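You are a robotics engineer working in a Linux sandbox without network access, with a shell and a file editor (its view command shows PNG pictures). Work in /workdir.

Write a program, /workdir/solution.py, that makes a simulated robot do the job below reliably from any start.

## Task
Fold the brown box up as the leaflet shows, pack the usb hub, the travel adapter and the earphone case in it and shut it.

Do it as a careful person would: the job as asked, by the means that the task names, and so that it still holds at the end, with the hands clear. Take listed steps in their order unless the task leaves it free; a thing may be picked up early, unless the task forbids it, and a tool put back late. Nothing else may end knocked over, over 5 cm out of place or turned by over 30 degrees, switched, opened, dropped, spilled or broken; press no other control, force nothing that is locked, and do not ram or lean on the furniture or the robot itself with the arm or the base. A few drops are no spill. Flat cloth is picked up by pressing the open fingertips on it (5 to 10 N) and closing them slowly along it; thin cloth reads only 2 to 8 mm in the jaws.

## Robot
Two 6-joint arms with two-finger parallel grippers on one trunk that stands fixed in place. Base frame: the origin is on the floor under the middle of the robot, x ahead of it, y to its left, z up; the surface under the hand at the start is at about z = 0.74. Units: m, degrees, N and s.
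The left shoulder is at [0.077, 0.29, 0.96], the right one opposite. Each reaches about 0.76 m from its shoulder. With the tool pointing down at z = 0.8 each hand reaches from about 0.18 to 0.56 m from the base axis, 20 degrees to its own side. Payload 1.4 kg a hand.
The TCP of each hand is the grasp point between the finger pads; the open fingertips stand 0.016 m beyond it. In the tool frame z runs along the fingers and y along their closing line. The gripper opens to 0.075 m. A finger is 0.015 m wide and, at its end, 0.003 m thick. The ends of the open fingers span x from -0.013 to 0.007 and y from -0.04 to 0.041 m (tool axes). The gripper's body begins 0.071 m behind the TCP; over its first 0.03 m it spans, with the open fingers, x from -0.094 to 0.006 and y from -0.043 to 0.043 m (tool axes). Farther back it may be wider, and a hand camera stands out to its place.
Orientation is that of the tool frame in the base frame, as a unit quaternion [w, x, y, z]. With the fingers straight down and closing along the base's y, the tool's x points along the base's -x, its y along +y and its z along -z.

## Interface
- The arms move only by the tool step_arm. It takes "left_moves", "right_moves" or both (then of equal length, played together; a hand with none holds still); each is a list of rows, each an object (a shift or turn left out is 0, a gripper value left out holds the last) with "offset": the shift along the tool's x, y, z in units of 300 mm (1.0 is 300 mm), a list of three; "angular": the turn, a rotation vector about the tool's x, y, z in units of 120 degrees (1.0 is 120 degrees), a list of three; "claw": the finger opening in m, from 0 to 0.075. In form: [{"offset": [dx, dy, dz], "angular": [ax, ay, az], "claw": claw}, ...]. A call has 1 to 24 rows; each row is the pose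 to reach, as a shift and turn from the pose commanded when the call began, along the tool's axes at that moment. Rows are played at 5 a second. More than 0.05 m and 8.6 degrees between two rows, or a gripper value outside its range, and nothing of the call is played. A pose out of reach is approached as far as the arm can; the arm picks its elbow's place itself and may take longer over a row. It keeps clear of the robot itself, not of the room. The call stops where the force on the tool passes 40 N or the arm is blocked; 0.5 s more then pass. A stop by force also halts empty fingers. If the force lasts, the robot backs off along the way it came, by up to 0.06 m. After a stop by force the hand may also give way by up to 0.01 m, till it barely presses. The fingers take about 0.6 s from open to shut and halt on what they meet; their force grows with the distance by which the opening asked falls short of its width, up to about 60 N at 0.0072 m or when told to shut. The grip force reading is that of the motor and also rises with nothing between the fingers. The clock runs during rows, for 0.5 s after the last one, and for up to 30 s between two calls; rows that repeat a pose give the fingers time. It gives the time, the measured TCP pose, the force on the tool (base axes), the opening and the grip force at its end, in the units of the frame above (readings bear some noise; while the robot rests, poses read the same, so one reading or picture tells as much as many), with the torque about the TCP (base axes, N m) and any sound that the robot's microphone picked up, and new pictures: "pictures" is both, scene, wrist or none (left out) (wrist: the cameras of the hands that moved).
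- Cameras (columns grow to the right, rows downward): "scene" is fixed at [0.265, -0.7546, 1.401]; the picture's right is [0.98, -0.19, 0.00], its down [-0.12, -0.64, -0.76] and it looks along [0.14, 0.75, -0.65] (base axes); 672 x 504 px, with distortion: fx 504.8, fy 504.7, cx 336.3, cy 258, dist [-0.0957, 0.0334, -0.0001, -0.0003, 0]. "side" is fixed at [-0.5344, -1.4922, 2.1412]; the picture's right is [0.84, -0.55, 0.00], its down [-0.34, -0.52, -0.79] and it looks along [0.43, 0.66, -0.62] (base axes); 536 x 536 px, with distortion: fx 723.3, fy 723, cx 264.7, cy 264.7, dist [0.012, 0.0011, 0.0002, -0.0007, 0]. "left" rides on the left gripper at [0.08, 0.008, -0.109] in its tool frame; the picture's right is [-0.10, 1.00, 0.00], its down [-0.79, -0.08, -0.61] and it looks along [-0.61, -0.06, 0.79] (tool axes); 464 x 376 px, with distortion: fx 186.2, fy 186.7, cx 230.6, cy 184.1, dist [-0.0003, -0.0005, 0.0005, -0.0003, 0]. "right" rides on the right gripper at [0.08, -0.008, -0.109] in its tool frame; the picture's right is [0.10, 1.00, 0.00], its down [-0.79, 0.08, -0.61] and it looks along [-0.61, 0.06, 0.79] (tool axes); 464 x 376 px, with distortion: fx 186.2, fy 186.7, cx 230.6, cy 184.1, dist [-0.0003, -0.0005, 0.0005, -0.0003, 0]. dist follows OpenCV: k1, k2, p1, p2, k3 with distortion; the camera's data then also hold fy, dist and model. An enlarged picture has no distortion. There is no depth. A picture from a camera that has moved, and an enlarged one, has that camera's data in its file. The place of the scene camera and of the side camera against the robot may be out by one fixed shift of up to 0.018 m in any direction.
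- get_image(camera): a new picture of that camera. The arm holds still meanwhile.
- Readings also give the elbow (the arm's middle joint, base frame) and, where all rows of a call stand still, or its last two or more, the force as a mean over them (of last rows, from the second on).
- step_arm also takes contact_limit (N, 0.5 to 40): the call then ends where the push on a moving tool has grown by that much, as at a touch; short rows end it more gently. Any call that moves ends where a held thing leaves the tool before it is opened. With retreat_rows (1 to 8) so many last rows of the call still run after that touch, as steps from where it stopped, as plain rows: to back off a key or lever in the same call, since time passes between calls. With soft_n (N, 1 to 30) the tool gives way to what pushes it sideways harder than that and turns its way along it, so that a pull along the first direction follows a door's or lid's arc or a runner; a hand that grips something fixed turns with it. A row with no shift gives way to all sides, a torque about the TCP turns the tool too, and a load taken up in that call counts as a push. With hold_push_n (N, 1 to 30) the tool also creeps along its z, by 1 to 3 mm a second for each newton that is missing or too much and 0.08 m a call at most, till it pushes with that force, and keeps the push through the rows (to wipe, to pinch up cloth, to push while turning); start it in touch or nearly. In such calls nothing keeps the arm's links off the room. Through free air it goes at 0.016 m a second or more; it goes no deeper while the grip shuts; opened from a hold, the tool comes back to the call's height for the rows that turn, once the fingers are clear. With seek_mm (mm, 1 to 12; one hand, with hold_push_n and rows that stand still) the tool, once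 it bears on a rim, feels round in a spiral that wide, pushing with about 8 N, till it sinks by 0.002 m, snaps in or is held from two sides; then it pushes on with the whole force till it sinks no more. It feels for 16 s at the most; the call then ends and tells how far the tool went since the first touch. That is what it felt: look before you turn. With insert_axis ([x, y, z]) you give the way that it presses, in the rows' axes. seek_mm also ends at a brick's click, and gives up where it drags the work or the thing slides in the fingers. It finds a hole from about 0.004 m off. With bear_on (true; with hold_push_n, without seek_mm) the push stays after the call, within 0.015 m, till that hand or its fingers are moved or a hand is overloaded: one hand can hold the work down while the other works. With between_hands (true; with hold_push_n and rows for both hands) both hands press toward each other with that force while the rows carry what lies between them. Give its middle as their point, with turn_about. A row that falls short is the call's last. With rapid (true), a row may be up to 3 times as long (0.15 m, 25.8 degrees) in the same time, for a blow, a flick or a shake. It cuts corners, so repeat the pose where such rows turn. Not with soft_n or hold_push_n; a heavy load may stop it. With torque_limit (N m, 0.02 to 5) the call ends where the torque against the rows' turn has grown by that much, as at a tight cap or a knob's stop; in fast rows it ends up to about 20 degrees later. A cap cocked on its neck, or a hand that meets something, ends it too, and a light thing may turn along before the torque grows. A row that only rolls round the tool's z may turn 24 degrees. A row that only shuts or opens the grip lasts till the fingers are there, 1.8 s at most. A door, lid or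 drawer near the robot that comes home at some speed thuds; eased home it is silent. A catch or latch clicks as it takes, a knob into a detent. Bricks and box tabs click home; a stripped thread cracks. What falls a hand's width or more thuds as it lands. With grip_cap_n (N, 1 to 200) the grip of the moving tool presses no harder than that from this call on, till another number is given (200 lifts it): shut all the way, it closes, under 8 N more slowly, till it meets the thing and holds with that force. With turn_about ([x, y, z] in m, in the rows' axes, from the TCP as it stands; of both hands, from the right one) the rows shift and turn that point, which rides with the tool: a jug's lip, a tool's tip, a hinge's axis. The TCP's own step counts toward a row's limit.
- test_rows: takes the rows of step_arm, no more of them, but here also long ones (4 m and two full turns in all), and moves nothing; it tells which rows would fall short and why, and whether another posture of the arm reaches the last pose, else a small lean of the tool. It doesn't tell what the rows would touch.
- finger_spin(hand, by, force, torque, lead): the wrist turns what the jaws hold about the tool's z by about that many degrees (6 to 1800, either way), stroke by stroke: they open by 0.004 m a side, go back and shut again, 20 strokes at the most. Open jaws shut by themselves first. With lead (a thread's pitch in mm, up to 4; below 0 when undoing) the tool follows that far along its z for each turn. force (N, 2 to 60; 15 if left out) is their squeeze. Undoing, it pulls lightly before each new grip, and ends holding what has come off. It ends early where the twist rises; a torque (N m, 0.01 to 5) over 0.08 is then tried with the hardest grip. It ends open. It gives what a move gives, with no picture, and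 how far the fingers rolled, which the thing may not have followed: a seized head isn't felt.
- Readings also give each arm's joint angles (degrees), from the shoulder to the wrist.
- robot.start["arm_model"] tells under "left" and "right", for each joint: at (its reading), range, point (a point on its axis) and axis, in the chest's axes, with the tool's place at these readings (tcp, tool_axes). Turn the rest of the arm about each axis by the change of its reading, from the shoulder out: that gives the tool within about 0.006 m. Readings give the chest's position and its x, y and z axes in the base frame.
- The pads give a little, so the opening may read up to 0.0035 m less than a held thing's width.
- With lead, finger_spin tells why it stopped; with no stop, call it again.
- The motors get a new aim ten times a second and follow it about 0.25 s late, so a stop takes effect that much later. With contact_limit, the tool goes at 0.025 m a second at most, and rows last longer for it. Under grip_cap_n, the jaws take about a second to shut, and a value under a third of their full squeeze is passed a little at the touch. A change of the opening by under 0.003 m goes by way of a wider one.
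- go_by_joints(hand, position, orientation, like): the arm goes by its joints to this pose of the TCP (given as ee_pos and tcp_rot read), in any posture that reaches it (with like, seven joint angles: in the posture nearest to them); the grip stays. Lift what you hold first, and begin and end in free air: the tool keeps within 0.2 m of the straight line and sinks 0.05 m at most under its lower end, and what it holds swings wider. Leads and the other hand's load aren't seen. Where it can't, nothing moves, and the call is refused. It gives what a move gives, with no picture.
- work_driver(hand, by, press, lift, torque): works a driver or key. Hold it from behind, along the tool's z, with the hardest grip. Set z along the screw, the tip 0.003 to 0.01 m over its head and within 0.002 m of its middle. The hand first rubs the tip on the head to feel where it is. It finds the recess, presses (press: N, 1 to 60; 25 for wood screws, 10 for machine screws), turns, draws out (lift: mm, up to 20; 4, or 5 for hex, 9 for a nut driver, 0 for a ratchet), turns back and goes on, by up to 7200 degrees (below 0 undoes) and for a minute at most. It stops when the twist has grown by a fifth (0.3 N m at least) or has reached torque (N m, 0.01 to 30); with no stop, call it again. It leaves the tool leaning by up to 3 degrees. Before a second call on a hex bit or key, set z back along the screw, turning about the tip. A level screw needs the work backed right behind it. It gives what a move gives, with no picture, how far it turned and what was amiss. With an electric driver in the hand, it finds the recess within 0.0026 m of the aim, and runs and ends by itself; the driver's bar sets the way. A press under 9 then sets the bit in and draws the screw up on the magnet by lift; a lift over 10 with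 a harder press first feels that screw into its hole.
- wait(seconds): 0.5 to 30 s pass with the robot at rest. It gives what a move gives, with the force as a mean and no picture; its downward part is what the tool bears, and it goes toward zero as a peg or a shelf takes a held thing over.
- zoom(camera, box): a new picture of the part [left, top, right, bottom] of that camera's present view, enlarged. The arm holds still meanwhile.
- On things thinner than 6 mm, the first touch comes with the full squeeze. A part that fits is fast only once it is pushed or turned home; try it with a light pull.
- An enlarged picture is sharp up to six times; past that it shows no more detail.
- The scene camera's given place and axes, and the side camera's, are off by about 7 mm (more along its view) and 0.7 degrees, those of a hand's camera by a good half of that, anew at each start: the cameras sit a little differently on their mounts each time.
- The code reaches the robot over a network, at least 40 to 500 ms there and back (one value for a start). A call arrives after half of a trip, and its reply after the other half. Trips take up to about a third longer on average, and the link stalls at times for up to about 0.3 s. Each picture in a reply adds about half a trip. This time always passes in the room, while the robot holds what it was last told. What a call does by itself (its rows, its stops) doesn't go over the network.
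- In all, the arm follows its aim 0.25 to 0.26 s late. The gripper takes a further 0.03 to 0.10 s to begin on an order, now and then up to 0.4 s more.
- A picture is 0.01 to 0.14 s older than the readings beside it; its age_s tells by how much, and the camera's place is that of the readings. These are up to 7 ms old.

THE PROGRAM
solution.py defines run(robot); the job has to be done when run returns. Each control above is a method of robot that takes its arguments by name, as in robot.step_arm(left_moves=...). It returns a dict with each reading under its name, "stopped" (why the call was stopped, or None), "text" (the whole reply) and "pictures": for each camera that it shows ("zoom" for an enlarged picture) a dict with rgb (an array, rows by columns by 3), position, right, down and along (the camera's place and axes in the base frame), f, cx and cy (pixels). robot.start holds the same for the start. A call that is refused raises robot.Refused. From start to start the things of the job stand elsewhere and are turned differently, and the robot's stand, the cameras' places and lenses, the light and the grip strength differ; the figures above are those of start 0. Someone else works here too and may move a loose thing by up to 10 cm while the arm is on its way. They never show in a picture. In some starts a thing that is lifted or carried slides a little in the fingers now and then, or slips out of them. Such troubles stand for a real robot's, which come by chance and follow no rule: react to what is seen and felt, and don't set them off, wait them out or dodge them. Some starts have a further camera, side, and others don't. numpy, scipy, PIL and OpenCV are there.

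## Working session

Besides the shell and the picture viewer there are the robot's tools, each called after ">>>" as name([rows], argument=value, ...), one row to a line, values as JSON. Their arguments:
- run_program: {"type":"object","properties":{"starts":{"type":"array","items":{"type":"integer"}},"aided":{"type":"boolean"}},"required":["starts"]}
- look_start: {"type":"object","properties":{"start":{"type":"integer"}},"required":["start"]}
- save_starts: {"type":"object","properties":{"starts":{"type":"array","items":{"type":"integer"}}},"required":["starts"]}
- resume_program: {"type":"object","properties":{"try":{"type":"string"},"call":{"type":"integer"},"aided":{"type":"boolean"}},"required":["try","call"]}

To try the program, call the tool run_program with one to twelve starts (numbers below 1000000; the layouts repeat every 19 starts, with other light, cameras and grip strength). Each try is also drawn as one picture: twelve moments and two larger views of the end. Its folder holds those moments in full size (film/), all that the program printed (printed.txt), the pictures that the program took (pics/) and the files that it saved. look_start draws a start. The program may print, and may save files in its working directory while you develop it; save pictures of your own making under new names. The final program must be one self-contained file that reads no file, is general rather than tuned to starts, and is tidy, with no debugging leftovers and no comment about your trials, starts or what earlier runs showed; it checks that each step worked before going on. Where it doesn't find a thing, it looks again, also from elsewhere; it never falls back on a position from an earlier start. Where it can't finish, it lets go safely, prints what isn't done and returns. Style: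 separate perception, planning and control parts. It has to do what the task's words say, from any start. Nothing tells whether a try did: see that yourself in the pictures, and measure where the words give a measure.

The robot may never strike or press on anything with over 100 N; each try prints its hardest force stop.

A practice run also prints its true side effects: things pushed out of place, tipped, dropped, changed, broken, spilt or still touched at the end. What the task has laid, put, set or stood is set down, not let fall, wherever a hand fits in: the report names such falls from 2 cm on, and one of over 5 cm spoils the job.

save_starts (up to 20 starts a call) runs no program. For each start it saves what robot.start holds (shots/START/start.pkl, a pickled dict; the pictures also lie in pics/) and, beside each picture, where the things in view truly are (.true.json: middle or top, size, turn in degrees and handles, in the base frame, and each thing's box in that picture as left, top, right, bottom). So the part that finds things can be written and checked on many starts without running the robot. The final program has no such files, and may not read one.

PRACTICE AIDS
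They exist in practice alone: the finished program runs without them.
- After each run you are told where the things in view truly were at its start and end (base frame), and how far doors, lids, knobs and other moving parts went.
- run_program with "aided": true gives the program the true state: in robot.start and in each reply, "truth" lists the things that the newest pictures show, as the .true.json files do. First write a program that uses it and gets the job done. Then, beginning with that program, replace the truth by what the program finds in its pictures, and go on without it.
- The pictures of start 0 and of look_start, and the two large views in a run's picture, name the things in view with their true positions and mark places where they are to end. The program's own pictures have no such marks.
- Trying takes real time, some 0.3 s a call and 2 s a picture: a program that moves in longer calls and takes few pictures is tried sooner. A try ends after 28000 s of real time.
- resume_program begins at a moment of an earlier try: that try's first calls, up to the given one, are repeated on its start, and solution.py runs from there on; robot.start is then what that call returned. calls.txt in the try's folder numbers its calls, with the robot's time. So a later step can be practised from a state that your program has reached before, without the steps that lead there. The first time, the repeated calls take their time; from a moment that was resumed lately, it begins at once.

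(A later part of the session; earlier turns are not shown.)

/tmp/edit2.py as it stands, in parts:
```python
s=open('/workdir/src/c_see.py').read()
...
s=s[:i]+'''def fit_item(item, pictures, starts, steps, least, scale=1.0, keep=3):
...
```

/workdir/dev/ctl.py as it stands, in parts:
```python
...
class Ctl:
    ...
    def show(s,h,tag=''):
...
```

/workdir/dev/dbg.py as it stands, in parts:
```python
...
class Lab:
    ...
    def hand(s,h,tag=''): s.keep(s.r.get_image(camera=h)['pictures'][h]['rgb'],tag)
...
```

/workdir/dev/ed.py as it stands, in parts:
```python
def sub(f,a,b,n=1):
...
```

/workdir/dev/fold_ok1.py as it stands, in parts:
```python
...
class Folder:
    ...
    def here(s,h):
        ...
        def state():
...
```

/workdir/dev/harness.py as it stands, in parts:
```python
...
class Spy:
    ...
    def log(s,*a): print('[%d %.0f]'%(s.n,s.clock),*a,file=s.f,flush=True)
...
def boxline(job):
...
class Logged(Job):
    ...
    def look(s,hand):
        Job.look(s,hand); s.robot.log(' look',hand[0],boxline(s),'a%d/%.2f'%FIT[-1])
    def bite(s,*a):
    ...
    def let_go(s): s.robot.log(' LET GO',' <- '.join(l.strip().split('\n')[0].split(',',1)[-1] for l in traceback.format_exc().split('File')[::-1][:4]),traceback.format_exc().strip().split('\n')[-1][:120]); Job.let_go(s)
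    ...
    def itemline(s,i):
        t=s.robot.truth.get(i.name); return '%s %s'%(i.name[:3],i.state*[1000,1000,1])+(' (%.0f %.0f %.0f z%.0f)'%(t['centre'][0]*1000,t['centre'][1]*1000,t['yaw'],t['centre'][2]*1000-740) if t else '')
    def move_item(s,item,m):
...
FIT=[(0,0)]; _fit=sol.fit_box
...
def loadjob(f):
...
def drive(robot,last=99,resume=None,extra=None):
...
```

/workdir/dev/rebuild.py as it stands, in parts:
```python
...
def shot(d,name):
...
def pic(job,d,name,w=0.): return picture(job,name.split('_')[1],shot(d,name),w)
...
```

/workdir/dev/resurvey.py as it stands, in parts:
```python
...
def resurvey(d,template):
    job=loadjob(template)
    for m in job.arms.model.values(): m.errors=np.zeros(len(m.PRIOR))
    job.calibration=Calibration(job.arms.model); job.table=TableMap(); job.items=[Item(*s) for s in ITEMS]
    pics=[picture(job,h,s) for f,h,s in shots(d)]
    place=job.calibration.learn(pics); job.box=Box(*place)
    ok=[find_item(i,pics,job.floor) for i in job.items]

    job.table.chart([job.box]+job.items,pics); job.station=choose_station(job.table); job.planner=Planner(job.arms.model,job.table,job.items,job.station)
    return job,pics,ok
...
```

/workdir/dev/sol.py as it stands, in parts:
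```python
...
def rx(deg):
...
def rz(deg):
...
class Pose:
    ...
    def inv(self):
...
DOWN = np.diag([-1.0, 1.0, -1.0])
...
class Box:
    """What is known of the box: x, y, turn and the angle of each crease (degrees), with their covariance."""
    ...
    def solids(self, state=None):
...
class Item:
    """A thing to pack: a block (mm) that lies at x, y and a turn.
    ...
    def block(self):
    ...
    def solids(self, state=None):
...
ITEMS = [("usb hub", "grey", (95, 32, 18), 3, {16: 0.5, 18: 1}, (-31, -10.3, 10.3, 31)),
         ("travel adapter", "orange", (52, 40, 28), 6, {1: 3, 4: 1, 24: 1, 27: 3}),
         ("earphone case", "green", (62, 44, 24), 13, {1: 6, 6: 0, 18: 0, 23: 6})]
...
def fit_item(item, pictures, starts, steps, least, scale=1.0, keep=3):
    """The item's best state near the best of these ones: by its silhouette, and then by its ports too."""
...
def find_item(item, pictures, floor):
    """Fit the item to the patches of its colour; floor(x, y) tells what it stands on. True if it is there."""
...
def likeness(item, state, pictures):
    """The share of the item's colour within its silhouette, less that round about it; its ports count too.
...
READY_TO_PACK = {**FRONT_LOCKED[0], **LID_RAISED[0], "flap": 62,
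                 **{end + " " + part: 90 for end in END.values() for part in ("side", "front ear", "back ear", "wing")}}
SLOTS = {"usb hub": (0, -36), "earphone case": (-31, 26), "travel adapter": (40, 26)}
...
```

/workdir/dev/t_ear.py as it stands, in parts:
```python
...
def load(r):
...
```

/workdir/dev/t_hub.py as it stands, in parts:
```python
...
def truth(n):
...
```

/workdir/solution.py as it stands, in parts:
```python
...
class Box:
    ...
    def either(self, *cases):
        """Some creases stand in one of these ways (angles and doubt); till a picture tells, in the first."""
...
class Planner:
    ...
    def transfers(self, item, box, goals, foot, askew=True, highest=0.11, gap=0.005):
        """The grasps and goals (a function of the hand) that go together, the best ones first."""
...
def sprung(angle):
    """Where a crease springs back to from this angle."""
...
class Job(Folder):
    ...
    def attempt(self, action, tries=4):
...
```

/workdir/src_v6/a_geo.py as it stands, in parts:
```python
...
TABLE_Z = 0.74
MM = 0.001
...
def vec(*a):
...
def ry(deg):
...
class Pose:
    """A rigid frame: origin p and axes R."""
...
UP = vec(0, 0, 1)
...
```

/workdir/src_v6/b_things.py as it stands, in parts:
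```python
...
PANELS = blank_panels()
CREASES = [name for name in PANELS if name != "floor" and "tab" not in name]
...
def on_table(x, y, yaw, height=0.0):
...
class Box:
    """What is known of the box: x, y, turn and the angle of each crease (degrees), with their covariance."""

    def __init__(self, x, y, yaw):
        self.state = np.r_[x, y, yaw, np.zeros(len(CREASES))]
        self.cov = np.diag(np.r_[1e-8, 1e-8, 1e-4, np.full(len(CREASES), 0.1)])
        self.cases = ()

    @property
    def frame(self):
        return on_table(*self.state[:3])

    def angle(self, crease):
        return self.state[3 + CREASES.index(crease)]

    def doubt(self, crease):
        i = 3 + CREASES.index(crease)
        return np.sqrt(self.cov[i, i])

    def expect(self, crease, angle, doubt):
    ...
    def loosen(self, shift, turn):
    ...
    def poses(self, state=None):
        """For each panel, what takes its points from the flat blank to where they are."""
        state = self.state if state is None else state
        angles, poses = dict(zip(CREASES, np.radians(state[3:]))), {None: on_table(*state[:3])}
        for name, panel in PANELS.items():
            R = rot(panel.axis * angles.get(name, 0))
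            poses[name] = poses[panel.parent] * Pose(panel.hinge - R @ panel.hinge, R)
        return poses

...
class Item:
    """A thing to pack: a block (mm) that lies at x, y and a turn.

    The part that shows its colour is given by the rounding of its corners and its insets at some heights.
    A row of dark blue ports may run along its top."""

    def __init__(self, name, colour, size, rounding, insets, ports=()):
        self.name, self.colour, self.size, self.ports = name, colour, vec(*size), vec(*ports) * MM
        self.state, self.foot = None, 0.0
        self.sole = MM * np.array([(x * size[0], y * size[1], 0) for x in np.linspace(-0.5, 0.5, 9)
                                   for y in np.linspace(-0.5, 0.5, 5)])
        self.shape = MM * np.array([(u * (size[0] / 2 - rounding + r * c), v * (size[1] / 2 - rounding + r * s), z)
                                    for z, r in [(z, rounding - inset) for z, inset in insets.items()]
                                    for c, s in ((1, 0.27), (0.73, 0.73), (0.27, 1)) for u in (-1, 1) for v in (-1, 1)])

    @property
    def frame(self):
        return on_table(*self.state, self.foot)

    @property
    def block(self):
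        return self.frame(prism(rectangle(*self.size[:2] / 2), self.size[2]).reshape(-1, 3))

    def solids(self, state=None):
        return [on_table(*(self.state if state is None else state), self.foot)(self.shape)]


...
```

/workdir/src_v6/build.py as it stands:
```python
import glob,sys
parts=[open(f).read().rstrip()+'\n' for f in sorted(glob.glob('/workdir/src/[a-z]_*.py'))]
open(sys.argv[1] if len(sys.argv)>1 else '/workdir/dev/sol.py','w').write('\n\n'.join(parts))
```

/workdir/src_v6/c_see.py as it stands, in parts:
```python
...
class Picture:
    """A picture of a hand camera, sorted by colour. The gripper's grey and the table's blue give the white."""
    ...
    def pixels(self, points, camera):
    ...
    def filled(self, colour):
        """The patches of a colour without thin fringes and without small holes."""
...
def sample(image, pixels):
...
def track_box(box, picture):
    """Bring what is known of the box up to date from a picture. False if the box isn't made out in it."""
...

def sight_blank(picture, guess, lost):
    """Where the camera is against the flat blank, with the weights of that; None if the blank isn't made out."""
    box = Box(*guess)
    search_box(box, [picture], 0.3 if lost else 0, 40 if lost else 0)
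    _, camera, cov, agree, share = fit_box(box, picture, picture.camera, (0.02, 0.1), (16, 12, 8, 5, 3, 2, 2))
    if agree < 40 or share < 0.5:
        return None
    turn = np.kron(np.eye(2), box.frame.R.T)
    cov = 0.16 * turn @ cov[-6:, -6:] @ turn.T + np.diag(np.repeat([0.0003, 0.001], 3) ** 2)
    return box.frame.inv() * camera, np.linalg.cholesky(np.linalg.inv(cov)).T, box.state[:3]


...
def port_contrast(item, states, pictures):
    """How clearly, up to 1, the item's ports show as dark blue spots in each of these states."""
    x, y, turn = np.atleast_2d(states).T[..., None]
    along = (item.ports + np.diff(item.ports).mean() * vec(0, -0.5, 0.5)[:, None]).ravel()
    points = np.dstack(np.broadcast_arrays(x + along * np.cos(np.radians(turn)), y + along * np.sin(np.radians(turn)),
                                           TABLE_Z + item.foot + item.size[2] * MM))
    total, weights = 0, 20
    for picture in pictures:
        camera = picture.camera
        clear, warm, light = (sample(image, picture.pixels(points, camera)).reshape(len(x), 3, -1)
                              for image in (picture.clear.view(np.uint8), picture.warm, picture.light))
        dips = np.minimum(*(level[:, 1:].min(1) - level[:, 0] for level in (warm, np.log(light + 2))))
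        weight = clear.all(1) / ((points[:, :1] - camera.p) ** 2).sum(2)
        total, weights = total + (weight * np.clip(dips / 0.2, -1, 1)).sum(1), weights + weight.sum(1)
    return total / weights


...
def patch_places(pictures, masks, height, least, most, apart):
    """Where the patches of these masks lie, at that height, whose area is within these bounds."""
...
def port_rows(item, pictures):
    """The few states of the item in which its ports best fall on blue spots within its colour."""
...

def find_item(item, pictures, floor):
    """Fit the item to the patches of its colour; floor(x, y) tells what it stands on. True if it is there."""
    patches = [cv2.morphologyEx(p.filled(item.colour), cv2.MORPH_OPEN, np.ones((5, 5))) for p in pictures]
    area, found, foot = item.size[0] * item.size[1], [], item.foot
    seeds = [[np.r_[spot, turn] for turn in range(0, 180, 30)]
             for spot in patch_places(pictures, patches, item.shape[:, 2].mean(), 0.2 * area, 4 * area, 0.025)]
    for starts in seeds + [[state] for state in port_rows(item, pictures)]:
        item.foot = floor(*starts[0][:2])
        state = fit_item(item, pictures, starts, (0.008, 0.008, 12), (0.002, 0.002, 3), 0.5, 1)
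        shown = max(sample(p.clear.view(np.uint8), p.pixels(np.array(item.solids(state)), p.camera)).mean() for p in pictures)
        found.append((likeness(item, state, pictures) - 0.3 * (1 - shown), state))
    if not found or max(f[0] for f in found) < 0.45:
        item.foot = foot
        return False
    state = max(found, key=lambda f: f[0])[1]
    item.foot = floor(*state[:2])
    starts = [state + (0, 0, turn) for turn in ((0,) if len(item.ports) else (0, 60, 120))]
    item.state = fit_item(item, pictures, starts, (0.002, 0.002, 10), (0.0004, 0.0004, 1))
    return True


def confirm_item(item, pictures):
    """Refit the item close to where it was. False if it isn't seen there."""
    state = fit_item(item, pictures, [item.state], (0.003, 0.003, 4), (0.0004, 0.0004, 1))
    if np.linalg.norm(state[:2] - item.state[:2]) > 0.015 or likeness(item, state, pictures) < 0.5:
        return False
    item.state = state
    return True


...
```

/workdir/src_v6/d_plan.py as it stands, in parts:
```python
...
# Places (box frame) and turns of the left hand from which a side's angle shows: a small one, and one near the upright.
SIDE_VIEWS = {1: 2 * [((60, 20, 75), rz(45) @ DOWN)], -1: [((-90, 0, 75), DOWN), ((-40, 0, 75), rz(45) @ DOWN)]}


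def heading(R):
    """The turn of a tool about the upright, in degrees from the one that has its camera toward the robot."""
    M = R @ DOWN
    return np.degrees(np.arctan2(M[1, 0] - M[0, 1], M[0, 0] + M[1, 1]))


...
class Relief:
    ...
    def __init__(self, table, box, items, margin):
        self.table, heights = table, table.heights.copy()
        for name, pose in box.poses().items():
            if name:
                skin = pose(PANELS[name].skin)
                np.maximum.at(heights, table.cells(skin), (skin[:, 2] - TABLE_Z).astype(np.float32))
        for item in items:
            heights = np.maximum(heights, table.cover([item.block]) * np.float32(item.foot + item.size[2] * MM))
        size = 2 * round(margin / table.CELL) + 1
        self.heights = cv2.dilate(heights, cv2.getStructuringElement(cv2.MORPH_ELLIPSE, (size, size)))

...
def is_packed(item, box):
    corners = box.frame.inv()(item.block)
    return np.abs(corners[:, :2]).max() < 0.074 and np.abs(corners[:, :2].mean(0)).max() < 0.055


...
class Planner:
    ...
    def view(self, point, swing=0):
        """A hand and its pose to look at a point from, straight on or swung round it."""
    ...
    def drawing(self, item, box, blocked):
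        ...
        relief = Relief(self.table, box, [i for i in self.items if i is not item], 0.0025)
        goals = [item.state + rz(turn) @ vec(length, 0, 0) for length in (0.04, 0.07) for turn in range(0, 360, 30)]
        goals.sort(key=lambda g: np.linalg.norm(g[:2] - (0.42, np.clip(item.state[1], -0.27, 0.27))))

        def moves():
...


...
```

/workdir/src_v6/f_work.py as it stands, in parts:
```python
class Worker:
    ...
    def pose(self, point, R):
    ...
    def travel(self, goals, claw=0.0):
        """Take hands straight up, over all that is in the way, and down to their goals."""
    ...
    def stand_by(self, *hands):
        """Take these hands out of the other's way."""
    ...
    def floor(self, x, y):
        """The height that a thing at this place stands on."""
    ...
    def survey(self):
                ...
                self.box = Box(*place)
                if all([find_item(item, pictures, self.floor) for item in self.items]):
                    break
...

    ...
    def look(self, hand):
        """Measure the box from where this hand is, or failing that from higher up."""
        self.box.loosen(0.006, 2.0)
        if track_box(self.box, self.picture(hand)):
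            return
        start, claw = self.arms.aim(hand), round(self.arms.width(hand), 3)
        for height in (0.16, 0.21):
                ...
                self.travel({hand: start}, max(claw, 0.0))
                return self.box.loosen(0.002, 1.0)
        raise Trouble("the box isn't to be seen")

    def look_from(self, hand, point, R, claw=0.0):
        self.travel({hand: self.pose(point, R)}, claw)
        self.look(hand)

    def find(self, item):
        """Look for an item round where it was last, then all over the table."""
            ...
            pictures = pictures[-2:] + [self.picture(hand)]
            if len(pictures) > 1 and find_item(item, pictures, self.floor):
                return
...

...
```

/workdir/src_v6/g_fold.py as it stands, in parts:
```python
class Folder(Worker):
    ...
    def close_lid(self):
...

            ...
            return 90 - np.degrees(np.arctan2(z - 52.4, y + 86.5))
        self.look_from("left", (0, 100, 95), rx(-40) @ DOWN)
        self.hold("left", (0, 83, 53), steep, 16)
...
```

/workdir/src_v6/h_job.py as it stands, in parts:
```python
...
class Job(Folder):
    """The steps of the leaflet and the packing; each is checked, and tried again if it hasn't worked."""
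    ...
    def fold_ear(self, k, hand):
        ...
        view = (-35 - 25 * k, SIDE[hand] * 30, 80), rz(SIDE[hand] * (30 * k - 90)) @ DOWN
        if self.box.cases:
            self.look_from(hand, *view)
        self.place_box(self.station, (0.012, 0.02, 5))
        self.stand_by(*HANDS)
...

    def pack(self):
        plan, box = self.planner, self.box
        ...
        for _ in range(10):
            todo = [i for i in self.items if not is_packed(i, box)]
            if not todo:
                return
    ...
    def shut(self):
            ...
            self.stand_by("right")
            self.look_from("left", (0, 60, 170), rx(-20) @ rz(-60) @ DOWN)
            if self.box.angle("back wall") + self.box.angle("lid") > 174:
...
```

```bash
cd /workdir; cat dev/ed.py; sed -n 300,312p src/d_plan.py; python - <<'E'
import sys; sys.path.insert(0,'dev')
from ed import sub
sub('src/b_things.py','''    """A thing to pack: a block (mm) that lies at x, y and a turn.
''','''    """A thing to pack: a block (mm) that lies at x, y and a turn; with one end propped up, also at a slant.
''')
sub('src/b_things.py','''    @property
    def frame(self):
        return on_table(*self.state, self.foot)
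''','''    def stance(self, slant=0.0):
        return Pose((self.foot + abs(np.sin(np.radians(slant))) * self.size[0] * MM / 2) * UP, ry(slant))

    @property
    def frame(self):
        return on_table(*self.state[:3]) * self.stance(*self.state[3:])
''')
sub('src/b_things.py','''        return [on_table(*(self.state if state is None else state), self.foot)(self.shape)]
''','''        state = self.state if state is None else state
        return [on_table(*state[:3])(self.stance(*state[3:])(self.shape))]
''')
sub('src/c_see.py','''    """How clearly, up to 1, the item's ports show as dark blue spots in each of these states."""
    x, y, turn = np.atleast_2d(states).T[..., None]
    along = (item.ports + np.diff(item.ports).mean() * vec(0, -0.5, 0.5)[:, None]).ravel()
    points = np.dstack(np.broadcast_arrays(x + along * np.cos(np.radians(turn)), y + along * np.sin(np.radians(turn)),
                                           TABLE_Z + item.foot + item.size[2] * MM))
''','''    """How clearly, up to 1, the item's ports show as dark blue spots in each of these states, which share their slant."""
    states = np.atleast_2d(states)
    x, y, turn = states.T[:3, :, None]
    spots = (item.ports + np.diff(item.ports).mean() * vec(0, -0.5, 0.5)[:, None]).ravel()
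    along, _, z = item.stance(*states[0, 3:])(np.outer(spots, (1, 0, 0)) + item.size[2] * MM * UP).T
    points = np.dstack(np.broadcast_arrays(x + along * np.cos(np.radians(turn)), y + along * np.sin(np.radians(turn)),
                                           TABLE_Z + z))
''')
sub('src/c_see.py','''def sight_blank(''','''def measure_ear(box, name, picture):
    """Against other card an ear has no outline: take its angle from where the flutes of its top edge show."""
    i, angles, level = 3 + CREASES.index(name), np.arange(-20, 101, 2), np.log(picture.light + 2)
    side, end, _ = np.sign(PANELS[name].corners[0])
    edge = np.array([[(side * 129.7, end * y, z) for y in np.arange(91, 120, 0.5)] for z in (-1, 0.5, 1.5, 2.5, 4)]) * MM

    def ripple(angle):
        at = picture.pixels(box.poses(np.r_[box.state[:i], angle, box.state[i + 1:]])[name](edge), picture.camera)
        line = sample(level, at)
        return np.median(np.abs(line - cv2.blur(line, (15, 1))) * sample(picture.clear.view(np.uint8), at), 1).max()
    ripples = np.array([ripple(angle) for angle in angles])
    best = angles[ripples.argmax()]
    if ripples.max() > max(0.045, 1.4 * ripples[np.abs(angles - best) > 16].max()):
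        box.expect(name, best, 3)


def sight_blank(''')
sub('src/f_work.py','''        """Measure the box from where this hand is, or failing that from higher up."""
        self.box.loosen(0.006, 2.0)
        if track_box(self.box, self.picture(hand)):
            return
''','''        """Measure the box from where this hand is, or failing that from higher up. Gives the picture from here."""
        self.box.loosen(0.006, 2.0)
        picture = self.picture(hand)
        if track_box(self.box, picture):
            return picture
''')
sub('src/f_work.py','''                return self.box.loosen(0.002, 1.0)
''','''                self.box.loosen(0.002, 1.0)
                return picture
''')
sub('src/f_work.py','''        self.travel({hand: self.pose(point, R)}, claw)
        self.look(hand)''','''        self.travel({hand: self.pose(point, R)}, claw)
        return self.look(hand)''')
sub('src/h_job.py','''        if self.box.cases:
            self.look_from(hand, *view)
''','''        if self.box.cases:
            measure_ear(self.box, name, self.look_from(hand, *view))
''')
sub('src/h_job.py','''        self.look_from(hand, *view)
        if self.box.angle(name) < 70:''','''        measure_ear(self.box, name, self.look_from(hand, *view))
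        if self.box.angle(name) < 70:''')
sub('dev/harness.py','''        Job.look(s,hand); s.robot.log(' look',hand[0],boxline(s),'a%d/%.2f'%FIT[-1])''','''        p=Job.look(s,hand); s.robot.log(' look',hand[0],boxline(s),'a%d/%.2f'%FIT[-1]); return p''')
E
grep -n "def ry\|def rot\|def rz" -A5 src/a_geo.py | head -40; python src/build.py
cat > dev/t_ear3.py <<'E'
import sys; sys.path.insert(0,'/workdir/dev')
from t_ear import *
D=pickle.load(open('/workdir/dev/ears.pkl','rb')); N={6:'far front ear',7:'far back ear',8:'near front ear',9:'near back ear'}
for st in N:
    o=[]
    for r in D:
        if r['step']==st and r['last']:
            b=r['box']; b.expect(N[st],77.7,3); measure_ear(b,N[st],load(r)); o.append('%.0f/%.1f'%(r['truth'].get(N[st],-99),b.angle(N[st])))
    print(N[st],*o)
E
python dev/t_ear3.py
```

```text
def sub(f,a,b,n=1):
    f='/workdir/src/'+f if '/' not in f else f
    s=open(f).read(); assert s.count(a)>=1,(f,a); open(f,'w').write(s.replace(a,b,n))
                shifts = [(goal - item.state) * t for t in (0, 0.5, 1)]
                if (all(relief.room(item.frame(item.sole) + s + 0.005 * UP) > 0 for s in shifts[1:])
                        and all(self.fits(hand, tip.shifted(s), gripper_points(0.0), relief) for s in shifts)):
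                    yield Transfer(Grasp(hand, item.frame.inv() * tip, 0.0, 0.0), goal, item.foot)
        return self.first(item, moves(), lambda: self.clearing(item, box, blocked))


class Crease:
    """A crease in the box frame (mm): a point of it, the way out along its flat panel, that panel's length and width."""

    def __init__(self, name, point, out, length, width, normal=UP):
        self.name, self.point, self.out, self.normal = name, vec(*point), vec(*out), vec(*normal)
        self.length, self.width, self.axis = length, width, cross(out, normal)
42:def rot(v):
43-    """Rotation matrix of a rotation vector."""
44-    return cv2.Rodrigues(np.asarray(v, float))[0]
45-
46-
47:def rotvec(R):
48-    """Rotation vector of a rotation matrix."""
49-    v = 0.5 * vec(R[2, 1] - R[1, 2], R[0, 2] - R[2, 0], R[1, 0] - R[0, 1])
50-    s, c = np.linalg.norm(v), 0.5 * (np.trace(R) - 1)
51-    if s > 1e-6:
52-        return v * np.arctan2(s, c) / s
--
60:def ry(deg):
61-    return rot(vec(0, np.radians(deg), 0))
62-
63-
64:def rz(deg):
65-    return rot(vec(0, 0, np.radians(deg)))
66-
67-
68-def nearest_rotation(M):
69-    u, _, v = np.linalg.svd(M)
far front ear 84/82.0 84/82.0 88/86.0 84/84.0 84/82.0 82/80.0 84/82.0 82/80.0 82/80.0 84/82.0 83/84.0 84/82.0 82/80.0 82/80.0 84/86.0 82/82.0 84/84.0 84/82.0 81/80.0 86/84.0 83/77.7 84/82.0
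far back ear 92/92.0 91/92.0 90/90.0 92/94.0 91/92.0 92/90.0 91/90.0 92/92.0 90/90.0 91/90.0 92/92.0 92/92.0 91/90.0 91/90.0 92/92.0 90/90.0 91/92.0 92/92.0 92/92.0 90/90.0 90/90.0 91/92.0
near front ear 87/88.0 87/86.0 88/88.0 85/82.0 85/84.0 86/86.0 88/88.0 86/77.7 87/86.0 88/88.0 85/84.0 85/84.0 86/84.0 87/84.0 87/86.0 88/90.0 86/86.0 87/86.0 84/86.0 86/86.0 88/88.0 86/86.0
near back ear 93/90.0 93/90.0 91/90.0 92/88.0 93/92.0 90/88.0 90/90.0 92/92.0 92/92.0 92/90.0 91/90.0 92/92.0 90/88.0 91/90.0 94/92.0 92/90.0 92/90.0 91/88.0 90/90.0 94/92.0 92/90.0 90/88.0
```

```bash
cd /workdir; cat > dev/t_slant.py <<'E'
import sys,re; sys.path.insert(0,'/workdir/dev')
from rebuild import *
def slanted(item,pictures,state):
    turns=(0,) if len(item.ports) else (0,90)
    fits=[fit_item(item,pictures,[np.r_[state[:3]+rz(state[2]+t)@vec(s*MM,0,0)+(0,0,t),slant] for s in range(-40,41,10) for t in turns],(0.006,0.006,6,8),(0.001,0.001,1.5,2),0.5,2) for slant in (-30,30)]
    return max(fits,key=lambda s:likeness(item,s,pictures))
if __name__=='__main__':
    job=loadjob('/workdir/dev/j_106_start105.pkl'); d='/workdir/runs/106_start105'
    b=Box(*job.station)
    for c,a in READY_TO_PACK.items(): b.expect(c,a,3)
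    b.loosen(.02,4); print(track_box(b,pic(job,d,'707_left')),b.state[:3]*[1000,1000,1]); job.box=b
    W={'720':.045,'745':.058,'772':.058,'789':.053,'804':.057}
    for names in (['720_left'],['722_left','724_left'],['722_left','724_left','726_left'],['748_left','750_left'],['775_left','777_left'],['745_left'],['772_left'],['806_left','809_left'],['732_right','737_left','741_right']):
        P=[pic(job,d,n,W.get(n[:3],0)) for n in names]
        for k in (0,1,2) if '806' in names[0] else (0,):
            it=Item(*ITEMS[k]); it.foot=.003; it.state=np.r_[b.frame(vec(*SLOTS[it.name],0)*MM)[:2],b.state[2]]; t=time.time()
            s0=it.state.copy(); ok=find_item(it,P,job.floor); t1=time.time()
            f=it.state; s=slanted(it,P,f); loc=lambda s:np.r_[b.frame.inv()(np.r_[s[:2],0])[:2]*1000,s[2:]]
            print(names,k,ok,loc(f),'%.2f'%likeness(it,f,P),loc(s),'%.2f'%likeness(it,s,P),'t %.1f %.1f'%(t1-t,time.time()-t1))
E
python dev/t_slant.py
```

```text
True [375.5  57.2  -2.7]
['720_left'] 0 True [-70.8 -37.7   2. ] 0.96 [-64.9 -34.4  -4.   30. ] 1.16 t 0.2 0.2
['722_left', '724_left'] 0 False [ -0.  -36.   -2.7] 0.01 [-54.1 -34.1  -4.2  32. ] 0.95 t 0.4 0.3
['722_left', '724_left', '726_left'] 0 False [ -0.  -36.   -2.7] -0.08 [-55.1 -33.7  -4.2  34. ] 0.99 t 0.6 0.5
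['748_left', '750_left'] 0 False [ -0.  -36.   -2.7] -0.03 [-52.  -36.6  -5.7  30. ] 0.86 t 0.4 0.2
['775_left', '777_left'] 0 False [ -0.  -36.   -2.7] 0.01 [-52.6 -34.1   0.3  30. ] 0.86 t 0.3 0.3
['745_left'] 0 False [ -0.  -36.   -2.7] -0.12 [-51.8 -39.6  -5.7  22. ] 0.43 t 0.2 0.2
['772_left'] 0 True [-26.7 -71.7 103. ] 0.96 [-57.6 -37.9 173.5 -28. ] 0.47 t 0.2 0.2
['806_left', '809_left'] 0 False [ -0.  -36.   -2.7] -0.22 [-55.1 -33.7  -1.2  32. ] 1.00 t 0.3 0.4
['806_left', '809_left'] 1 True [41.9 23.7 84. ] 0.92 [ 40.7  30.1  84.  -14. ] 0.92 t 0.0 0.0
['806_left', '809_left'] 2 True [-31.2  19.1 177. ] 0.82 [-36.6  27.4 162.  -18. ] 0.81 t 0.0 0.0
['732_right', '737_left', '741_right'] 0 True [-52.9 -18.1 162. ] 0.61 [-57.2 -33.2 175.5 -32. ] 0.95 t 0.6 0.4
```

```bash
cd /workdir; python - <<'E'
import sys; sys.path.insert(0,'dev')
from ed import sub
s=open('src/c_see.py').read()
a=s.index('def find_item('); b=s.index('def confirm_item(')
new='''def slanted_fits(item, pictures, state):
    """The item's best states near this one with either end propped up."""
    starts = [state + rz(state[2] + turn) @ vec(shift * MM, 0, 0) + (0, 0, turn)
              for shift in range(-40, 41, 10) for turn in ((0,) if len(item.ports) else (0, 90))]
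    fits = [fit_item(item, pictures, [np.r_[start, slant] for start in starts], (0.006, 0.006, 6, 8), (0.002, 0.002, 3, 3), 0.5, 2)
            for slant in (-30, 30)]
    return [fit for fit in fits if 15 < abs(fit[3]) < 70]


def find_item(item, pictures, floor, box):
    """Fit the item to the patches of its colour; floor(x, y) tells what it stands on. True if it is there.

    At the box's walls it may lie at a slant, if that fits much better."""
    patches = [cv2.morphologyEx(p.filled(item.colour), cv2.MORPH_OPEN, np.ones((5, 5))) for p in pictures]
    area, found, foot = item.size[0] * item.size[1], [], item.foot
    seeds = [[np.r_[spot, turn] for turn in range(0, 180, 30)]
             for spot in patch_places(pictures, patches, item.shape[:, 2].mean(), 0.2 * area, 4 * area, 0.025)]
    for starts in seeds + [[state] for state in port_rows(item, pictures)]:
        item.foot = floor(*starts[0][:2])
        flat = fit_item(item, pictures, starts, (0.008, 0.008, 12), (0.002, 0.002, 3), 0.5, 1)
        walled = box.angle("near side") > 60 and np.linalg.norm(flat[:2] - box.state[:2]) < 0.14
        for state in [flat] + (slanted_fits(item, pictures, flat) if walled else []):
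            shown = max(sample(p.clear.view(np.uint8), p.pixels(np.array(item.solids(state)), p.camera)).mean() for p in pictures)
            found.append((likeness(item, state, pictures) - 0.3 * (1 - shown) - 0.15 * (len(state) > 3), state))
    if not found or max(f[0] for f in found) < 0.45:
        item.foot = foot
        return False
    state = max(found, key=lambda f: f[0])[1]
    item.foot, n = floor(*state[:2]), len(state)
    starts = [state + turn * np.eye(n)[2] for turn in ((0,) if len(item.ports) or n > 3 else (0, 60, 120))]
    item.state = fit_item(item, pictures, starts, (0.002, 0.002, 10, 3)[:n], (0.0004, 0.0004, 1, 1)[:n])
    return True


'''
open('src/c_see.py','w').write(s[:a]+new+s[b:])
sub('f_work.py','find_item(item, pictures, self.floor) for','find_item(item, pictures, self.floor, self.box) for')
sub('f_work.py','find_item(item, pictures, self.floor):','find_item(item, pictures, self.floor, self.box):')
sub('d_plan.py','np.float32(item.foot + item.size[2] * MM))','np.float32(item.block[:, 2].max() - TABLE_Z))')
sub('d_plan.py','''    return np.abs(corners[:, :2]).max() < 0.074 and np.abs(corners[:, :2].mean(0)).max() < 0.055''',
 '''    return (np.abs(corners[:, :2]).max() < 0.074 and np.abs(corners[:, :2].mean(0)).max() < 0.055
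            and corners[:, 2].max() < 0.048)''')
sub('d_plan.py','goals = [item.state + rz(turn) @ vec(length, 0, 0)','goals = [item.state[:3] + rz(turn) @ vec(length, 0, 0)')
sub('d_plan.py','shifts = [(goal - item.state) * t','shifts = [(goal - item.state[:3]) * t')
sub('d_plan.py','''SIDE_VIEWS = {''','''SIDE_VIEWS = {''')
sub('d_plan.py','''

def heading(R):''','''
# Those from which it looks into the open box.
BOX_VIEWS = [((0, 60, 170), rx(-20) @ rz(-60) @ DOWN), ((0, 100, 95), rx(-40) @ DOWN)]


def heading(R):''')
sub('g_fold.py','self.look_from("left", (0, 100, 95), rx(-40) @ DOWN)','self.look_from("left", *BOX_VIEWS[1])')
sub('h_job.py','self.look_from("left", (0, 60, 170), rx(-20) @ rz(-60) @ DOWN)','self.look_from("left", *BOX_VIEWS[0])')
sub('h_job.py','''    def pack(self):''','''    def inspect(self):
        """Look into the box from two sides, to see each item and whether it lies flat."""
        self.stand_by("right")
        pictures = [self.look_from("left", *view) for view in BOX_VIEWS]
        for item in self.items:
            if not find_item(item, pictures, self.floor, self.box):
                self.find(item)

    def pack(self):''')
sub('h_job.py','''            todo = [i for i in self.items if not is_packed(i, box)]
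            if not todo:''','''            if all(is_packed(i, box) for i in self.items):
                self.inspect()
            todo = [i for i in self.items if not is_packed(i, box)]
            if not todo:''')
sub('dev/resurvey.py','find_item(i,pics,job.floor)','find_item(i,pics,job.floor,job.box)')
E
python src/build.py
cat > dev/t_slant2.py <<'E'
import sys,re; sys.path.insert(0,'/workdir/dev')
from rebuild import *
from multiprocessing import Pool
def loc(b,s): return np.r_[b.frame.inv()(np.r_[s[:2],0])[:2]*1000,(s[2]-b.state[2]+90)%180-90,s[3:]]
def aided(d):
    job=loadjob(d+'/end.pkl')
    fs=[f for f in sorted(glob.glob(d+'/pics/*.png'),key=lambda f:int(os.path.basename(f).split('_')[0])) if '000_' not in f and ('left' in f or 'right' in f)]
    calls=[l.split() for l in open(d+'/calls.txt')]; gi=[int(c[0]) for c in calls if c[-1]=='get_image']
    by=dict(zip(gi,fs)); st={int(b):int(a) for a,b in re.findall(r'\[(\d+) \d+\] STEP (\d+)',open(d+'/log.txt').read())}
    if 16 not in st or len(gi)!=len(fs): return d
    R=[r for r in job.pics if r['n']>st[16]][:2]; P=[Picture(shot(d,os.path.basename(by[r['n']])[:-4]),r['hand'],r['q'],r['w'],job.arms.model[r['hand']]) for r in R]
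    job.box=R[1]['box']; o=d[-11:]
    for k in range(3):
        it=Item(*ITEMS[k]); it.state,it.foot=R[0]['items'][k]; s0=it.state.copy(); t=time.time(); ok=find_item(it,P,job.floor,job.box)
        o+=' | %s %s d%.0f L%.2f %s %.1fs'%(ok,loc(job.box,it.state),np.linalg.norm(it.state[:2]-s0[:2])*1000,likeness(it,it.state,P),'' if is_packed(it,job.box) else 'NOT PACKED',time.time()-t)
    return o
if __name__=='__main__':
    np.set_printoptions(precision=0)
    for o in Pool(2).imap(aided,sorted(glob.glob('/workdir/runs/103_*')+glob.glob('/workdir/runs/101_*'))): print(o,flush=True)
E
python dev/t_slant2.py
```

```text
101_start19 | True [ -3. -36.  -0.] d2 L1.02  1.5s | True [31. 32. 87.] d11 L0.81  0.1s | True [-35.  20.  -1.] d7 L0.84  0.1s
101_start20 | True [ -5. -34.  -1.] d1 L1.04  1.6s | True [35. 30.  1.] d2 L0.85  0.1s | True [-31.  21.   0.] d6 L0.85  0.1s
/workdir/runs/101_start21
101_start25 | True [ -3. -36.   1.] d2 L1.00  1.8s | True [ 31.  27. -86.] d8 L0.77  0.1s | True [-33.  21.  -5.] d6 L0.83  0.1s
101_start26 | True [ -6. -35.  -2.] d2 L0.96  1.4s | True [31. 26. 86.] d10 L0.77  0.1s | True [-36.  19.  -4.] d6 L0.83  0.1s
/workdir/runs/101_start27
101_start30 | True [ -2. -37.  -1.] d6 L1.03  1.8s | True [31. 22. 88.] d10 L0.83  0.1s | True [-31.  21.  -2.] d10 L0.81  0.1s
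/workdir/runs/101_start33
101_start34 | True [ -8. -38.  -1.] d3 L1.01  1.5s | True [32. 29. 87.] d10 L0.79  0.1s | True [-33.  19.  -1.] d9 L0.86  0.1s
101_start35 | True [ -7. -35.  -0.] d0 L1.10  1.6s | True [31. 27. 86.] d8 L0.80  0.1s | True [-34.  20.   2.] d6 L0.85  0.1s
101_start36 | True [ -7. -35.   1.] d2 L0.97  1.4s | True [31. 31. 89.] d8 L0.77  0.1s | True [-32.  23.   2.] d7 L0.83  0.1s
101_start37 | True [ -3. -38.  -2.] d2 L0.98  1.5s | True [27. 20.  1.] d9 L0.88  0.1s | True [-36.  20.   1.] d7 L0.85  0.1s
103_start45 | True [  0. -36.  -1.] d2 L0.97  1.5s | True [34. 24. 86.] d8 L0.81  0.1s | True [-36.  19.  -2.] d6 L0.83  0.1s
103_start49 | True [ -6. -40.  -0.] d3 L1.02  1.4s | True [31. 23. 88.] d5 L0.83  0.1s | True [-36.  21.  -5.] d19 L0.82  0.1s
103_start52 | True [ -4. -37.  -1.] d2 L1.01  1.5s | True [41. 26.  3.] d3 L0.87  0.1s | True [-38.  19.  -4.] d5 L0.83  0.1s
103_start53 | True [ -4. -37.  -0.] d4 L1.03  1.6s | True [32. 20. 88.] d8 L0.84  0.1s | True [-32.  17.  -2.] d10 L0.84  0.1s
103_start54 | True [ -2. -38.   0.] d2 L1.07  1.5s | True [32. 18. 87.] d6 L0.80  0.1s | True [-33.  17.   0.] d7 L0.86  0.1s
103_start55 | True [  0. -39.  -1.] d4 L0.99  1.5s | True [31. 23. 84.] d9 L0.81  0.1s | True [-38.  20.  -3.] d14 L0.82  0.1s
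103_start56 | True [ -5. -41.  -0.] d4 L1.08  1.6s | True [31. 29. 85.] d6 L0.82  0.1s | True [-29.  16.  -2.] d10 L0.85  0.1s
103_start57 | True [ -3. -36.  -2.] d1 L1.03  1.4s | True [31. 26. 86.] d9 L0.83  0.1s | True [-35.  21.  -2.] d10 L0.85  0.1s
103_start58 | True [  1. -35.  -3.] d1 L0.98  1.4s | True [34. 27.  2.] d3 L0.80  0.1s | True [-36.  23.  -0.] d5 L0.83  0.1s
103_start60 | True [ -1. -37.   1.] d3 L1.03  1.5s | True [24. 24.  7.] d8 L0.85  0.1s | True [-37.  21.  -2.] d25 L0.81  0.1s
103_start61 | True [ -8. -36.  -2.] d2 L1.01  1.5s | True [32. 25. 87.] d10 L0.79  0.1s | True [-33.  19.   1.] d8 L0.85  0.1s
103_start63 | True [ -1. -34.  -3.] d1 L0.97  1.8s | True [33. 32. 88.] d5 L0.79  0.1s | True [-31.  22.  -2.] d6 L0.84  0.1s
```

```bash
cd /workdir; grep STEP runs/103_start57/log.txt runs/103_start54/log.txt | cut -c1-70 | grep -E "STEP (8|9|15|16)"; ls runs/103_start57/*.pkl runs/103_start54/*.pkl | tr '\n' ' '; cat dev/exp.py; cat src/e_arms.py
```

```text
runs/103_start57/log.txt:[355 868] STEP 8 fold in a near ear real 1085
runs/103_start57/log.txt:[377 927] STEP 9 fold in a near ear real 1150
runs/103_start57/log.txt:[623 1510] STEP 15 pack the items real 1745 c
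runs/103_start57/log.txt:[712 1703] STEP 16 shut the lid real 1919 cpu
runs/103_start54/log.txt:[366 916] STEP 8 fold in a near ear real 1123
runs/103_start54/log.txt:[388 977] STEP 9 fold in a near ear real 1198
runs/103_start54/log.txt:[665 1658] STEP 15 pack the items real 1871 c
runs/103_start54/log.txt:[742 1827] STEP 16 shut the lid real 2027 cpu
runs/103_start54/at_119.pkl runs/103_start54/at_144.pkl runs/103_start54/at_213.pkl runs/103_start54/at_25.pkl runs/103_start54/at_316.pkl runs/103_start54/at_343.pkl runs/103_start54/at_366.pkl runs/103_start54/at_388.pkl runs/103_start54/at_413.pkl runs/103_start54/at_480.pkl runs/103_start54/at_510.pkl runs/103_start54/at_583.pkl runs/103_start54/at_636.pkl runs/103_start54/at_665.pkl runs/103_start54/at_742.pkl runs/103_start54/at_771.pkl runs/103_start54/at_772.pkl runs/103_start54/at_93.pkl runs/103_start54/end.pkl runs/103_start57/at_112.pkl runs/103_start57/at_147.pkl runs/103_start57/at_227.pkl runs/103_start57/at_25.pkl runs/103_start57/at_303.pkl runs/103_start57/at_332.pkl runs/103_start57/at_355.pkl runs/103_start57/at_377.pkl runs/103_start57/at_398.pkl runs/103_start57/at_468.pkl runs/103_start57/at_498.pkl runs/103_start57/at_541.pkl runs/103_start57/at_595.pkl runs/103_start57/at_623.pkl runs/103_start57/at_712.pkl runs/103_start57/at_741.pkl runs/103_start57/at_742.pkl runs/103_start57/at_86.pkl runs/103_start57/end.pkl from harness import *
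def run(robot):
    drive(robot,last=3)
# ---------------------------------------------------------------- control

FREE = np.zeros(6)


def wrench(force, lever=(0, 0, 0)):
    """A force that acts at a lever from the middle of the fingertips."""
    return np.r_[force, cross(lever, force)]


class Trouble(Exception):
    """A step did not work."""


class Arms:
    """Moves both arms along paths of true fingertip poses, making up for the joints' friction."""

    LAG_UP = np.radians([0.60, 1.40, 1.10, 1.35, 1.35, 1.02])
    LAG_DOWN = np.radians([0.65, 1.70, 1.25, 1.45, 1.25, 1.02])
    PLAY = np.radians(0.15)
    STIFFNESS = vec(80, 80, 80, 10, 10, 10)

    def __init__(self, robot):
        self.robot, self.reply, self.clicks = robot, robot.start, 0
        chest = np.round(robot.start["chest position"], 3)
        self.model = {h: ArmModel(robot.start["arm_model"][h], chest) for h in HANDS}
        self.command = {h: self.motors(h) for h in HANDS}
        self.goal = dict(self.command)
        self.force = {h: FREE for h in HANDS}

    def motors(self, hand):
        r, m = self.reply, self.model[hand]
        read = Pose(r[hand + "_ee_pos"], from_quat(r[hand + "_tcp_rot"]))
        return m.solve(read, np.radians(np.array(r[hand + "_joint angles"])[JOINTS]), m.read_tcp)[0]

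    def links(self, hand):
        """The joints' angles behind the gears' play."""
        q = self.motors(hand)
        return q - self.PLAY * np.clip((self.command[hand] - q) / (0.6 * self.LAG_UP), -1, 1)

    def tip(self, hand):
        return self.model[hand].tip(self.links(hand))

    def aim(self, hand):
        return self.model[hand].tip(self.goal[hand])

    def width(self, hand):
        return self.reply[hand + "_width"]

    def listen(self, reply):
        self.clicks += sum(line.count("click") for line in reply["text"].split("\n") if line.startswith("heard"))
        return reply

    def take(self, reply):
        self.reply = self.listen(reply)
        return reply

    def anchor(self):
        """Make the commanded poses known ones: those at which the hands stand."""
        for _ in range(3):
            stops = []
            for h in HANDS:
                q = self.motors(h)
                tcp = self.model[h].read_tcp(q)
                self.command[h], self.goal[h], self.force[h] = q, q, FREE
                try:
                    reply = self.robot.go_by_joints(hand=h, position=tcp.p.tolist(), orientation=to_quat(tcp.R))
                except self.robot.Refused:
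                    continue
                stops.append(self.take(reply)["stopped"])
            if not any(stops):
                return

    def strain(self, hand, q, force):
        """How far the command has to lead the joints for the fingertips to exert this force and torque."""
        tcp, points, axes = self.model[hand].chain(q)
        return (np.cross(axes, tcp(TIP.p) - points) @ force[:3] + axes @ force[3:]) / self.STIFFNESS

    def firmest(self, hand):
        """The hardest push down that the soft joints give here before the arm counts as blocked."""
        q, model = self.goal[hand], self.model[hand]
        return 0.103 / model.read_tcp(q).gap(model.read_tcp(q + self.strain(hand, q, wrench(-UP))))[0]

    def commands(self, hand, path, forces, touching):
        at = self.goal[hand] if touching else self.links(hand)
        load = self.strain(hand, self.goal[hand], self.force[hand])
        command, out = self.command[hand] - load, []
        for q, force in zip(path, forces):
            moves = np.abs(q - at) > np.radians(0.12)
            lag = np.where(q > at, self.LAG_UP, -self.LAG_DOWN)
            if not out:
                out.append(np.where(moves, at + 0.85 * lag, command) + load)
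            command, at = np.where(moves, q + lag, command), np.where(moves, q, at)
            out.append(command + self.strain(hand, q, force))
        return out

    def spaced(self, targets):
        """Rows that lead from the present command through these ones, in steps that the arms accept."""
        rows = [{h: self.command[h] for h in targets[0]}]
        for b in targets:
            a = rows[-1]
            gaps = [self.model[h].read_tcp(a[h]).gap(self.model[h].read_tcp(b[h])) for h in b]
            n = int(max(max(d / 0.044, t / 7.8) for d, t in gaps)) + 1
            rows += [{h: a[h] + (b[h] - a[h]) * (k + 1) / n for h in b} for k in range(n)]
        return rows[1:]

    def send(self, targets, claw=None, carrying=False, **options):
        """Send joint commands as rows. A stop makes both hands forget their command, so both are set anew."""
        claw, rows = claw or {}, self.spaced(targets)
        while rows:
            part, moves = rows[:24], {}
            for h in part[0]:
                back = self.model[h].read_tcp(self.command[h]).inv()
                steps = [back * self.model[h].read_tcp(row[h]) for row in part]
                moves[h + "_moves"] = [{"offset": (s.p / 0.3).tolist(),
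                                        "angular": (np.degrees(rotvec(s.R)) / 120).tolist(),
                                        **({"claw": claw[h]} if h in claw else {})} for s in steps]
            reply = self.take(self.robot.step_arm(**moves, **options))
            self.command.update(part[-1])
            short = re.findall(r"short by ([\d.]+) m and ([\d.]+) deg", reply["text"])
            if not reply["stopped"] and all(float(shift) < 0.002 and float(turn) < 6 for shift, turn in short):
                rows = rows[24:]
                continue
            before, goal, force = dict(self.command), dict(self.goal), dict(self.force)
            self.anchor()
            if carrying or "left the tool" not in (reply["stopped"] or ""):
                raise Trouble(reply["stopped"] or "a pose is out of reach")
            row = re.search(r"row (\d+)", reply["stopped"] + reply["text"])
            rest = rows[min(int(row[1]) if row else len(part), len(rows)) - 1:]
            rows, self.goal, self.force = self.spaced([{**before, **r} for r in rest]), goal, force

    def play(self, paths, forces, rest=1, touching=(), **options):
        """Run joint paths, one row a point."""
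        todo = {h: self.commands(h, path, forces[h], h in touching or self.force[h].any()) for h, path in paths.items()}
        self.send([{h: c[min(i, len(c) - 1)] for h, c in todo.items()}
                   for i in range(max(map(len, todo.values())) + rest)], **options)
        for h in paths:
            self.goal[h], self.force[h] = paths[h][-1], forces[h][-1]

    def follow(self, ways, step=0.02, turn=6.0, slack=0.005, **options):
        """Move fingertips through lists of poses, each alone or with the force to exert there.

        The lists of two hands are played in step."""
        ways = {h: [p if isinstance(p, tuple) else (p, FREE) for p in (w if isinstance(w, list) else [w])]
                for h, w in ways.items()}
        count = max(map(len, ways.values()))
        ways = {h: [(self.aim(h), self.force[h])] + w + [w[-1]] * (count - len(w)) for h, w in ways.items()}
        paths, forces = {h: [self.goal[h]] for h in ways}, {h: [] for h in ways}
        for i in range(count):
            legs = {h: w[i] + w[i + 1] for h, w in ways.items()}
            n = 1 + int(max(max(a.gap(b)[0] / step, a.gap(b)[1] / turn, np.linalg.norm(g - f) / 3)
                            for a, f, b, g in legs.values()))
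            for h, (a, f, b, g) in legs.items():
                for t in np.arange(1, n + 1) / n:
                    q, miss = self.model[h].solve(a.toward(b, t), paths[h][-1], margin=0.05)
                    if miss > slack:
                        raise Trouble("a pose is out of the %s arm's reach" % h)
                    paths[h].append(q)
                    forces[h].append(f + (g - f) * t)
        self.play({h: p[1:] for h, p in paths.items()}, forces, **options)

    def settle(self, hand, within=0.0012, tries=3, **options):
        """Take out what friction has left of the last free move."""
        for _ in range(tries):
            if self.tip(hand).gap(self.aim(hand))[0] < within:
                return
            miss = np.clip(self.goal[hand] - self.links(hand), -0.02, 0.02)
            lag = np.where(miss > 0, self.LAG_UP, -self.LAG_DOWN)
            ahead = self.command[hand] - self.links(hand)
            command = np.where(ahead * np.sign(miss) > 0.6 * np.abs(lag), self.command[hand] + miss,
                               self.goal[hand] + 0.9 * lag)
            command = np.where(np.abs(miss) > np.radians(0.12), command, self.command[hand])
            self.send([{hand: (self.command[hand] + command) / 2}, {hand: command}, {hand: command}], **options)

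    def grip(self, hand, width, rows=4, **options):
        self.send([{hand: self.command[hand]}] * rows, claw={hand: width}, **options)

    def wait(self, seconds):
        self.take(self.robot.wait(seconds=seconds))
```

```bash
cd /workdir; cp solution.py solution_v3.py; cat > dev/exp.py <<'E'
from harness import *
def patch(job):
    for i,spec in zip(job.items,ITEMS): i.ports=Item(*spec).ports
    job.table.views,job.table.known=[],[]; job.table.chart=lambda *a:None
def prop(job,k,x,y,turn):
    item,box=job.items[k],job.box; r=job.robot
    goals=[np.r_[box.frame(vec(x,y,0)*MM)[:2],box.state[2]+turn+t] for t in (0,180)]
    move=next(job.planner.transfers(item,box,lambda h:goals,0.0535,False,0.25,0.002),None)
    r.log('PROP',item.name,x,y,turn,bool(move))
    if not move: return
    find=job.find; job.find=lambda i:None
    job.move_item(item,move); del job.find
    item.state=np.r_[box.frame(vec(*SLOTS[item.name],0)*MM)[:2],box.state[2]]; item.foot=0.003
    r.log('PROPPED',r.truth.get(item.name))
    job.attempt(job.pack); r.log('REPACKED',*[job.itemline(i) for i in job.items])
def items(job):
    patch(job); job.itemline=lambda i:'%s %s'%(i.name[:3],i.state*[1000,1000,1,1][:len(i.state)])+(lambda t:' (%.0f %.0f %.0f z%.0f)'%(t['centre'][0]*1000,t['centre'][1]*1000,t['yaw'],t['centre'][2]*1000-740) if t else '')(job.robot.truth.get(i.name))
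    job.planner.ready=job.box
    for a in [(0,-54,-36,0),(0,54,-36,0),(2,-64,26,0),(1,66,26,0)]:
        try: prop(job,*a)
        except Exception: job.robot.log('EXC',traceback.format_exc()[-900:]); job.let_go()
    del job.itemline, job.table.chart
def ear(job):
    patch(job); del job.table.chart; swing=job.swing_ear
    def once(hand,k,name,top):
        del job.swing_ear; swing(hand,k,name,86); job.box.either(({name: sprung(top)}, 6), ({name: -7}, 20))
    job.swing_ear=once
def run(robot):
    if robot.start['clock']>1200: drive(robot,17,'/workdir/runs/103_start57/at_712.pkl',items)
    else: drive(robot,11,'/workdir/runs/103_start57/at_355.pkl',ear)
E
printf "import sys; sys.path.insert(0,'/workdir/dev')\nfrom exp import run\n" > solution.py
```

```text
(no output)
```

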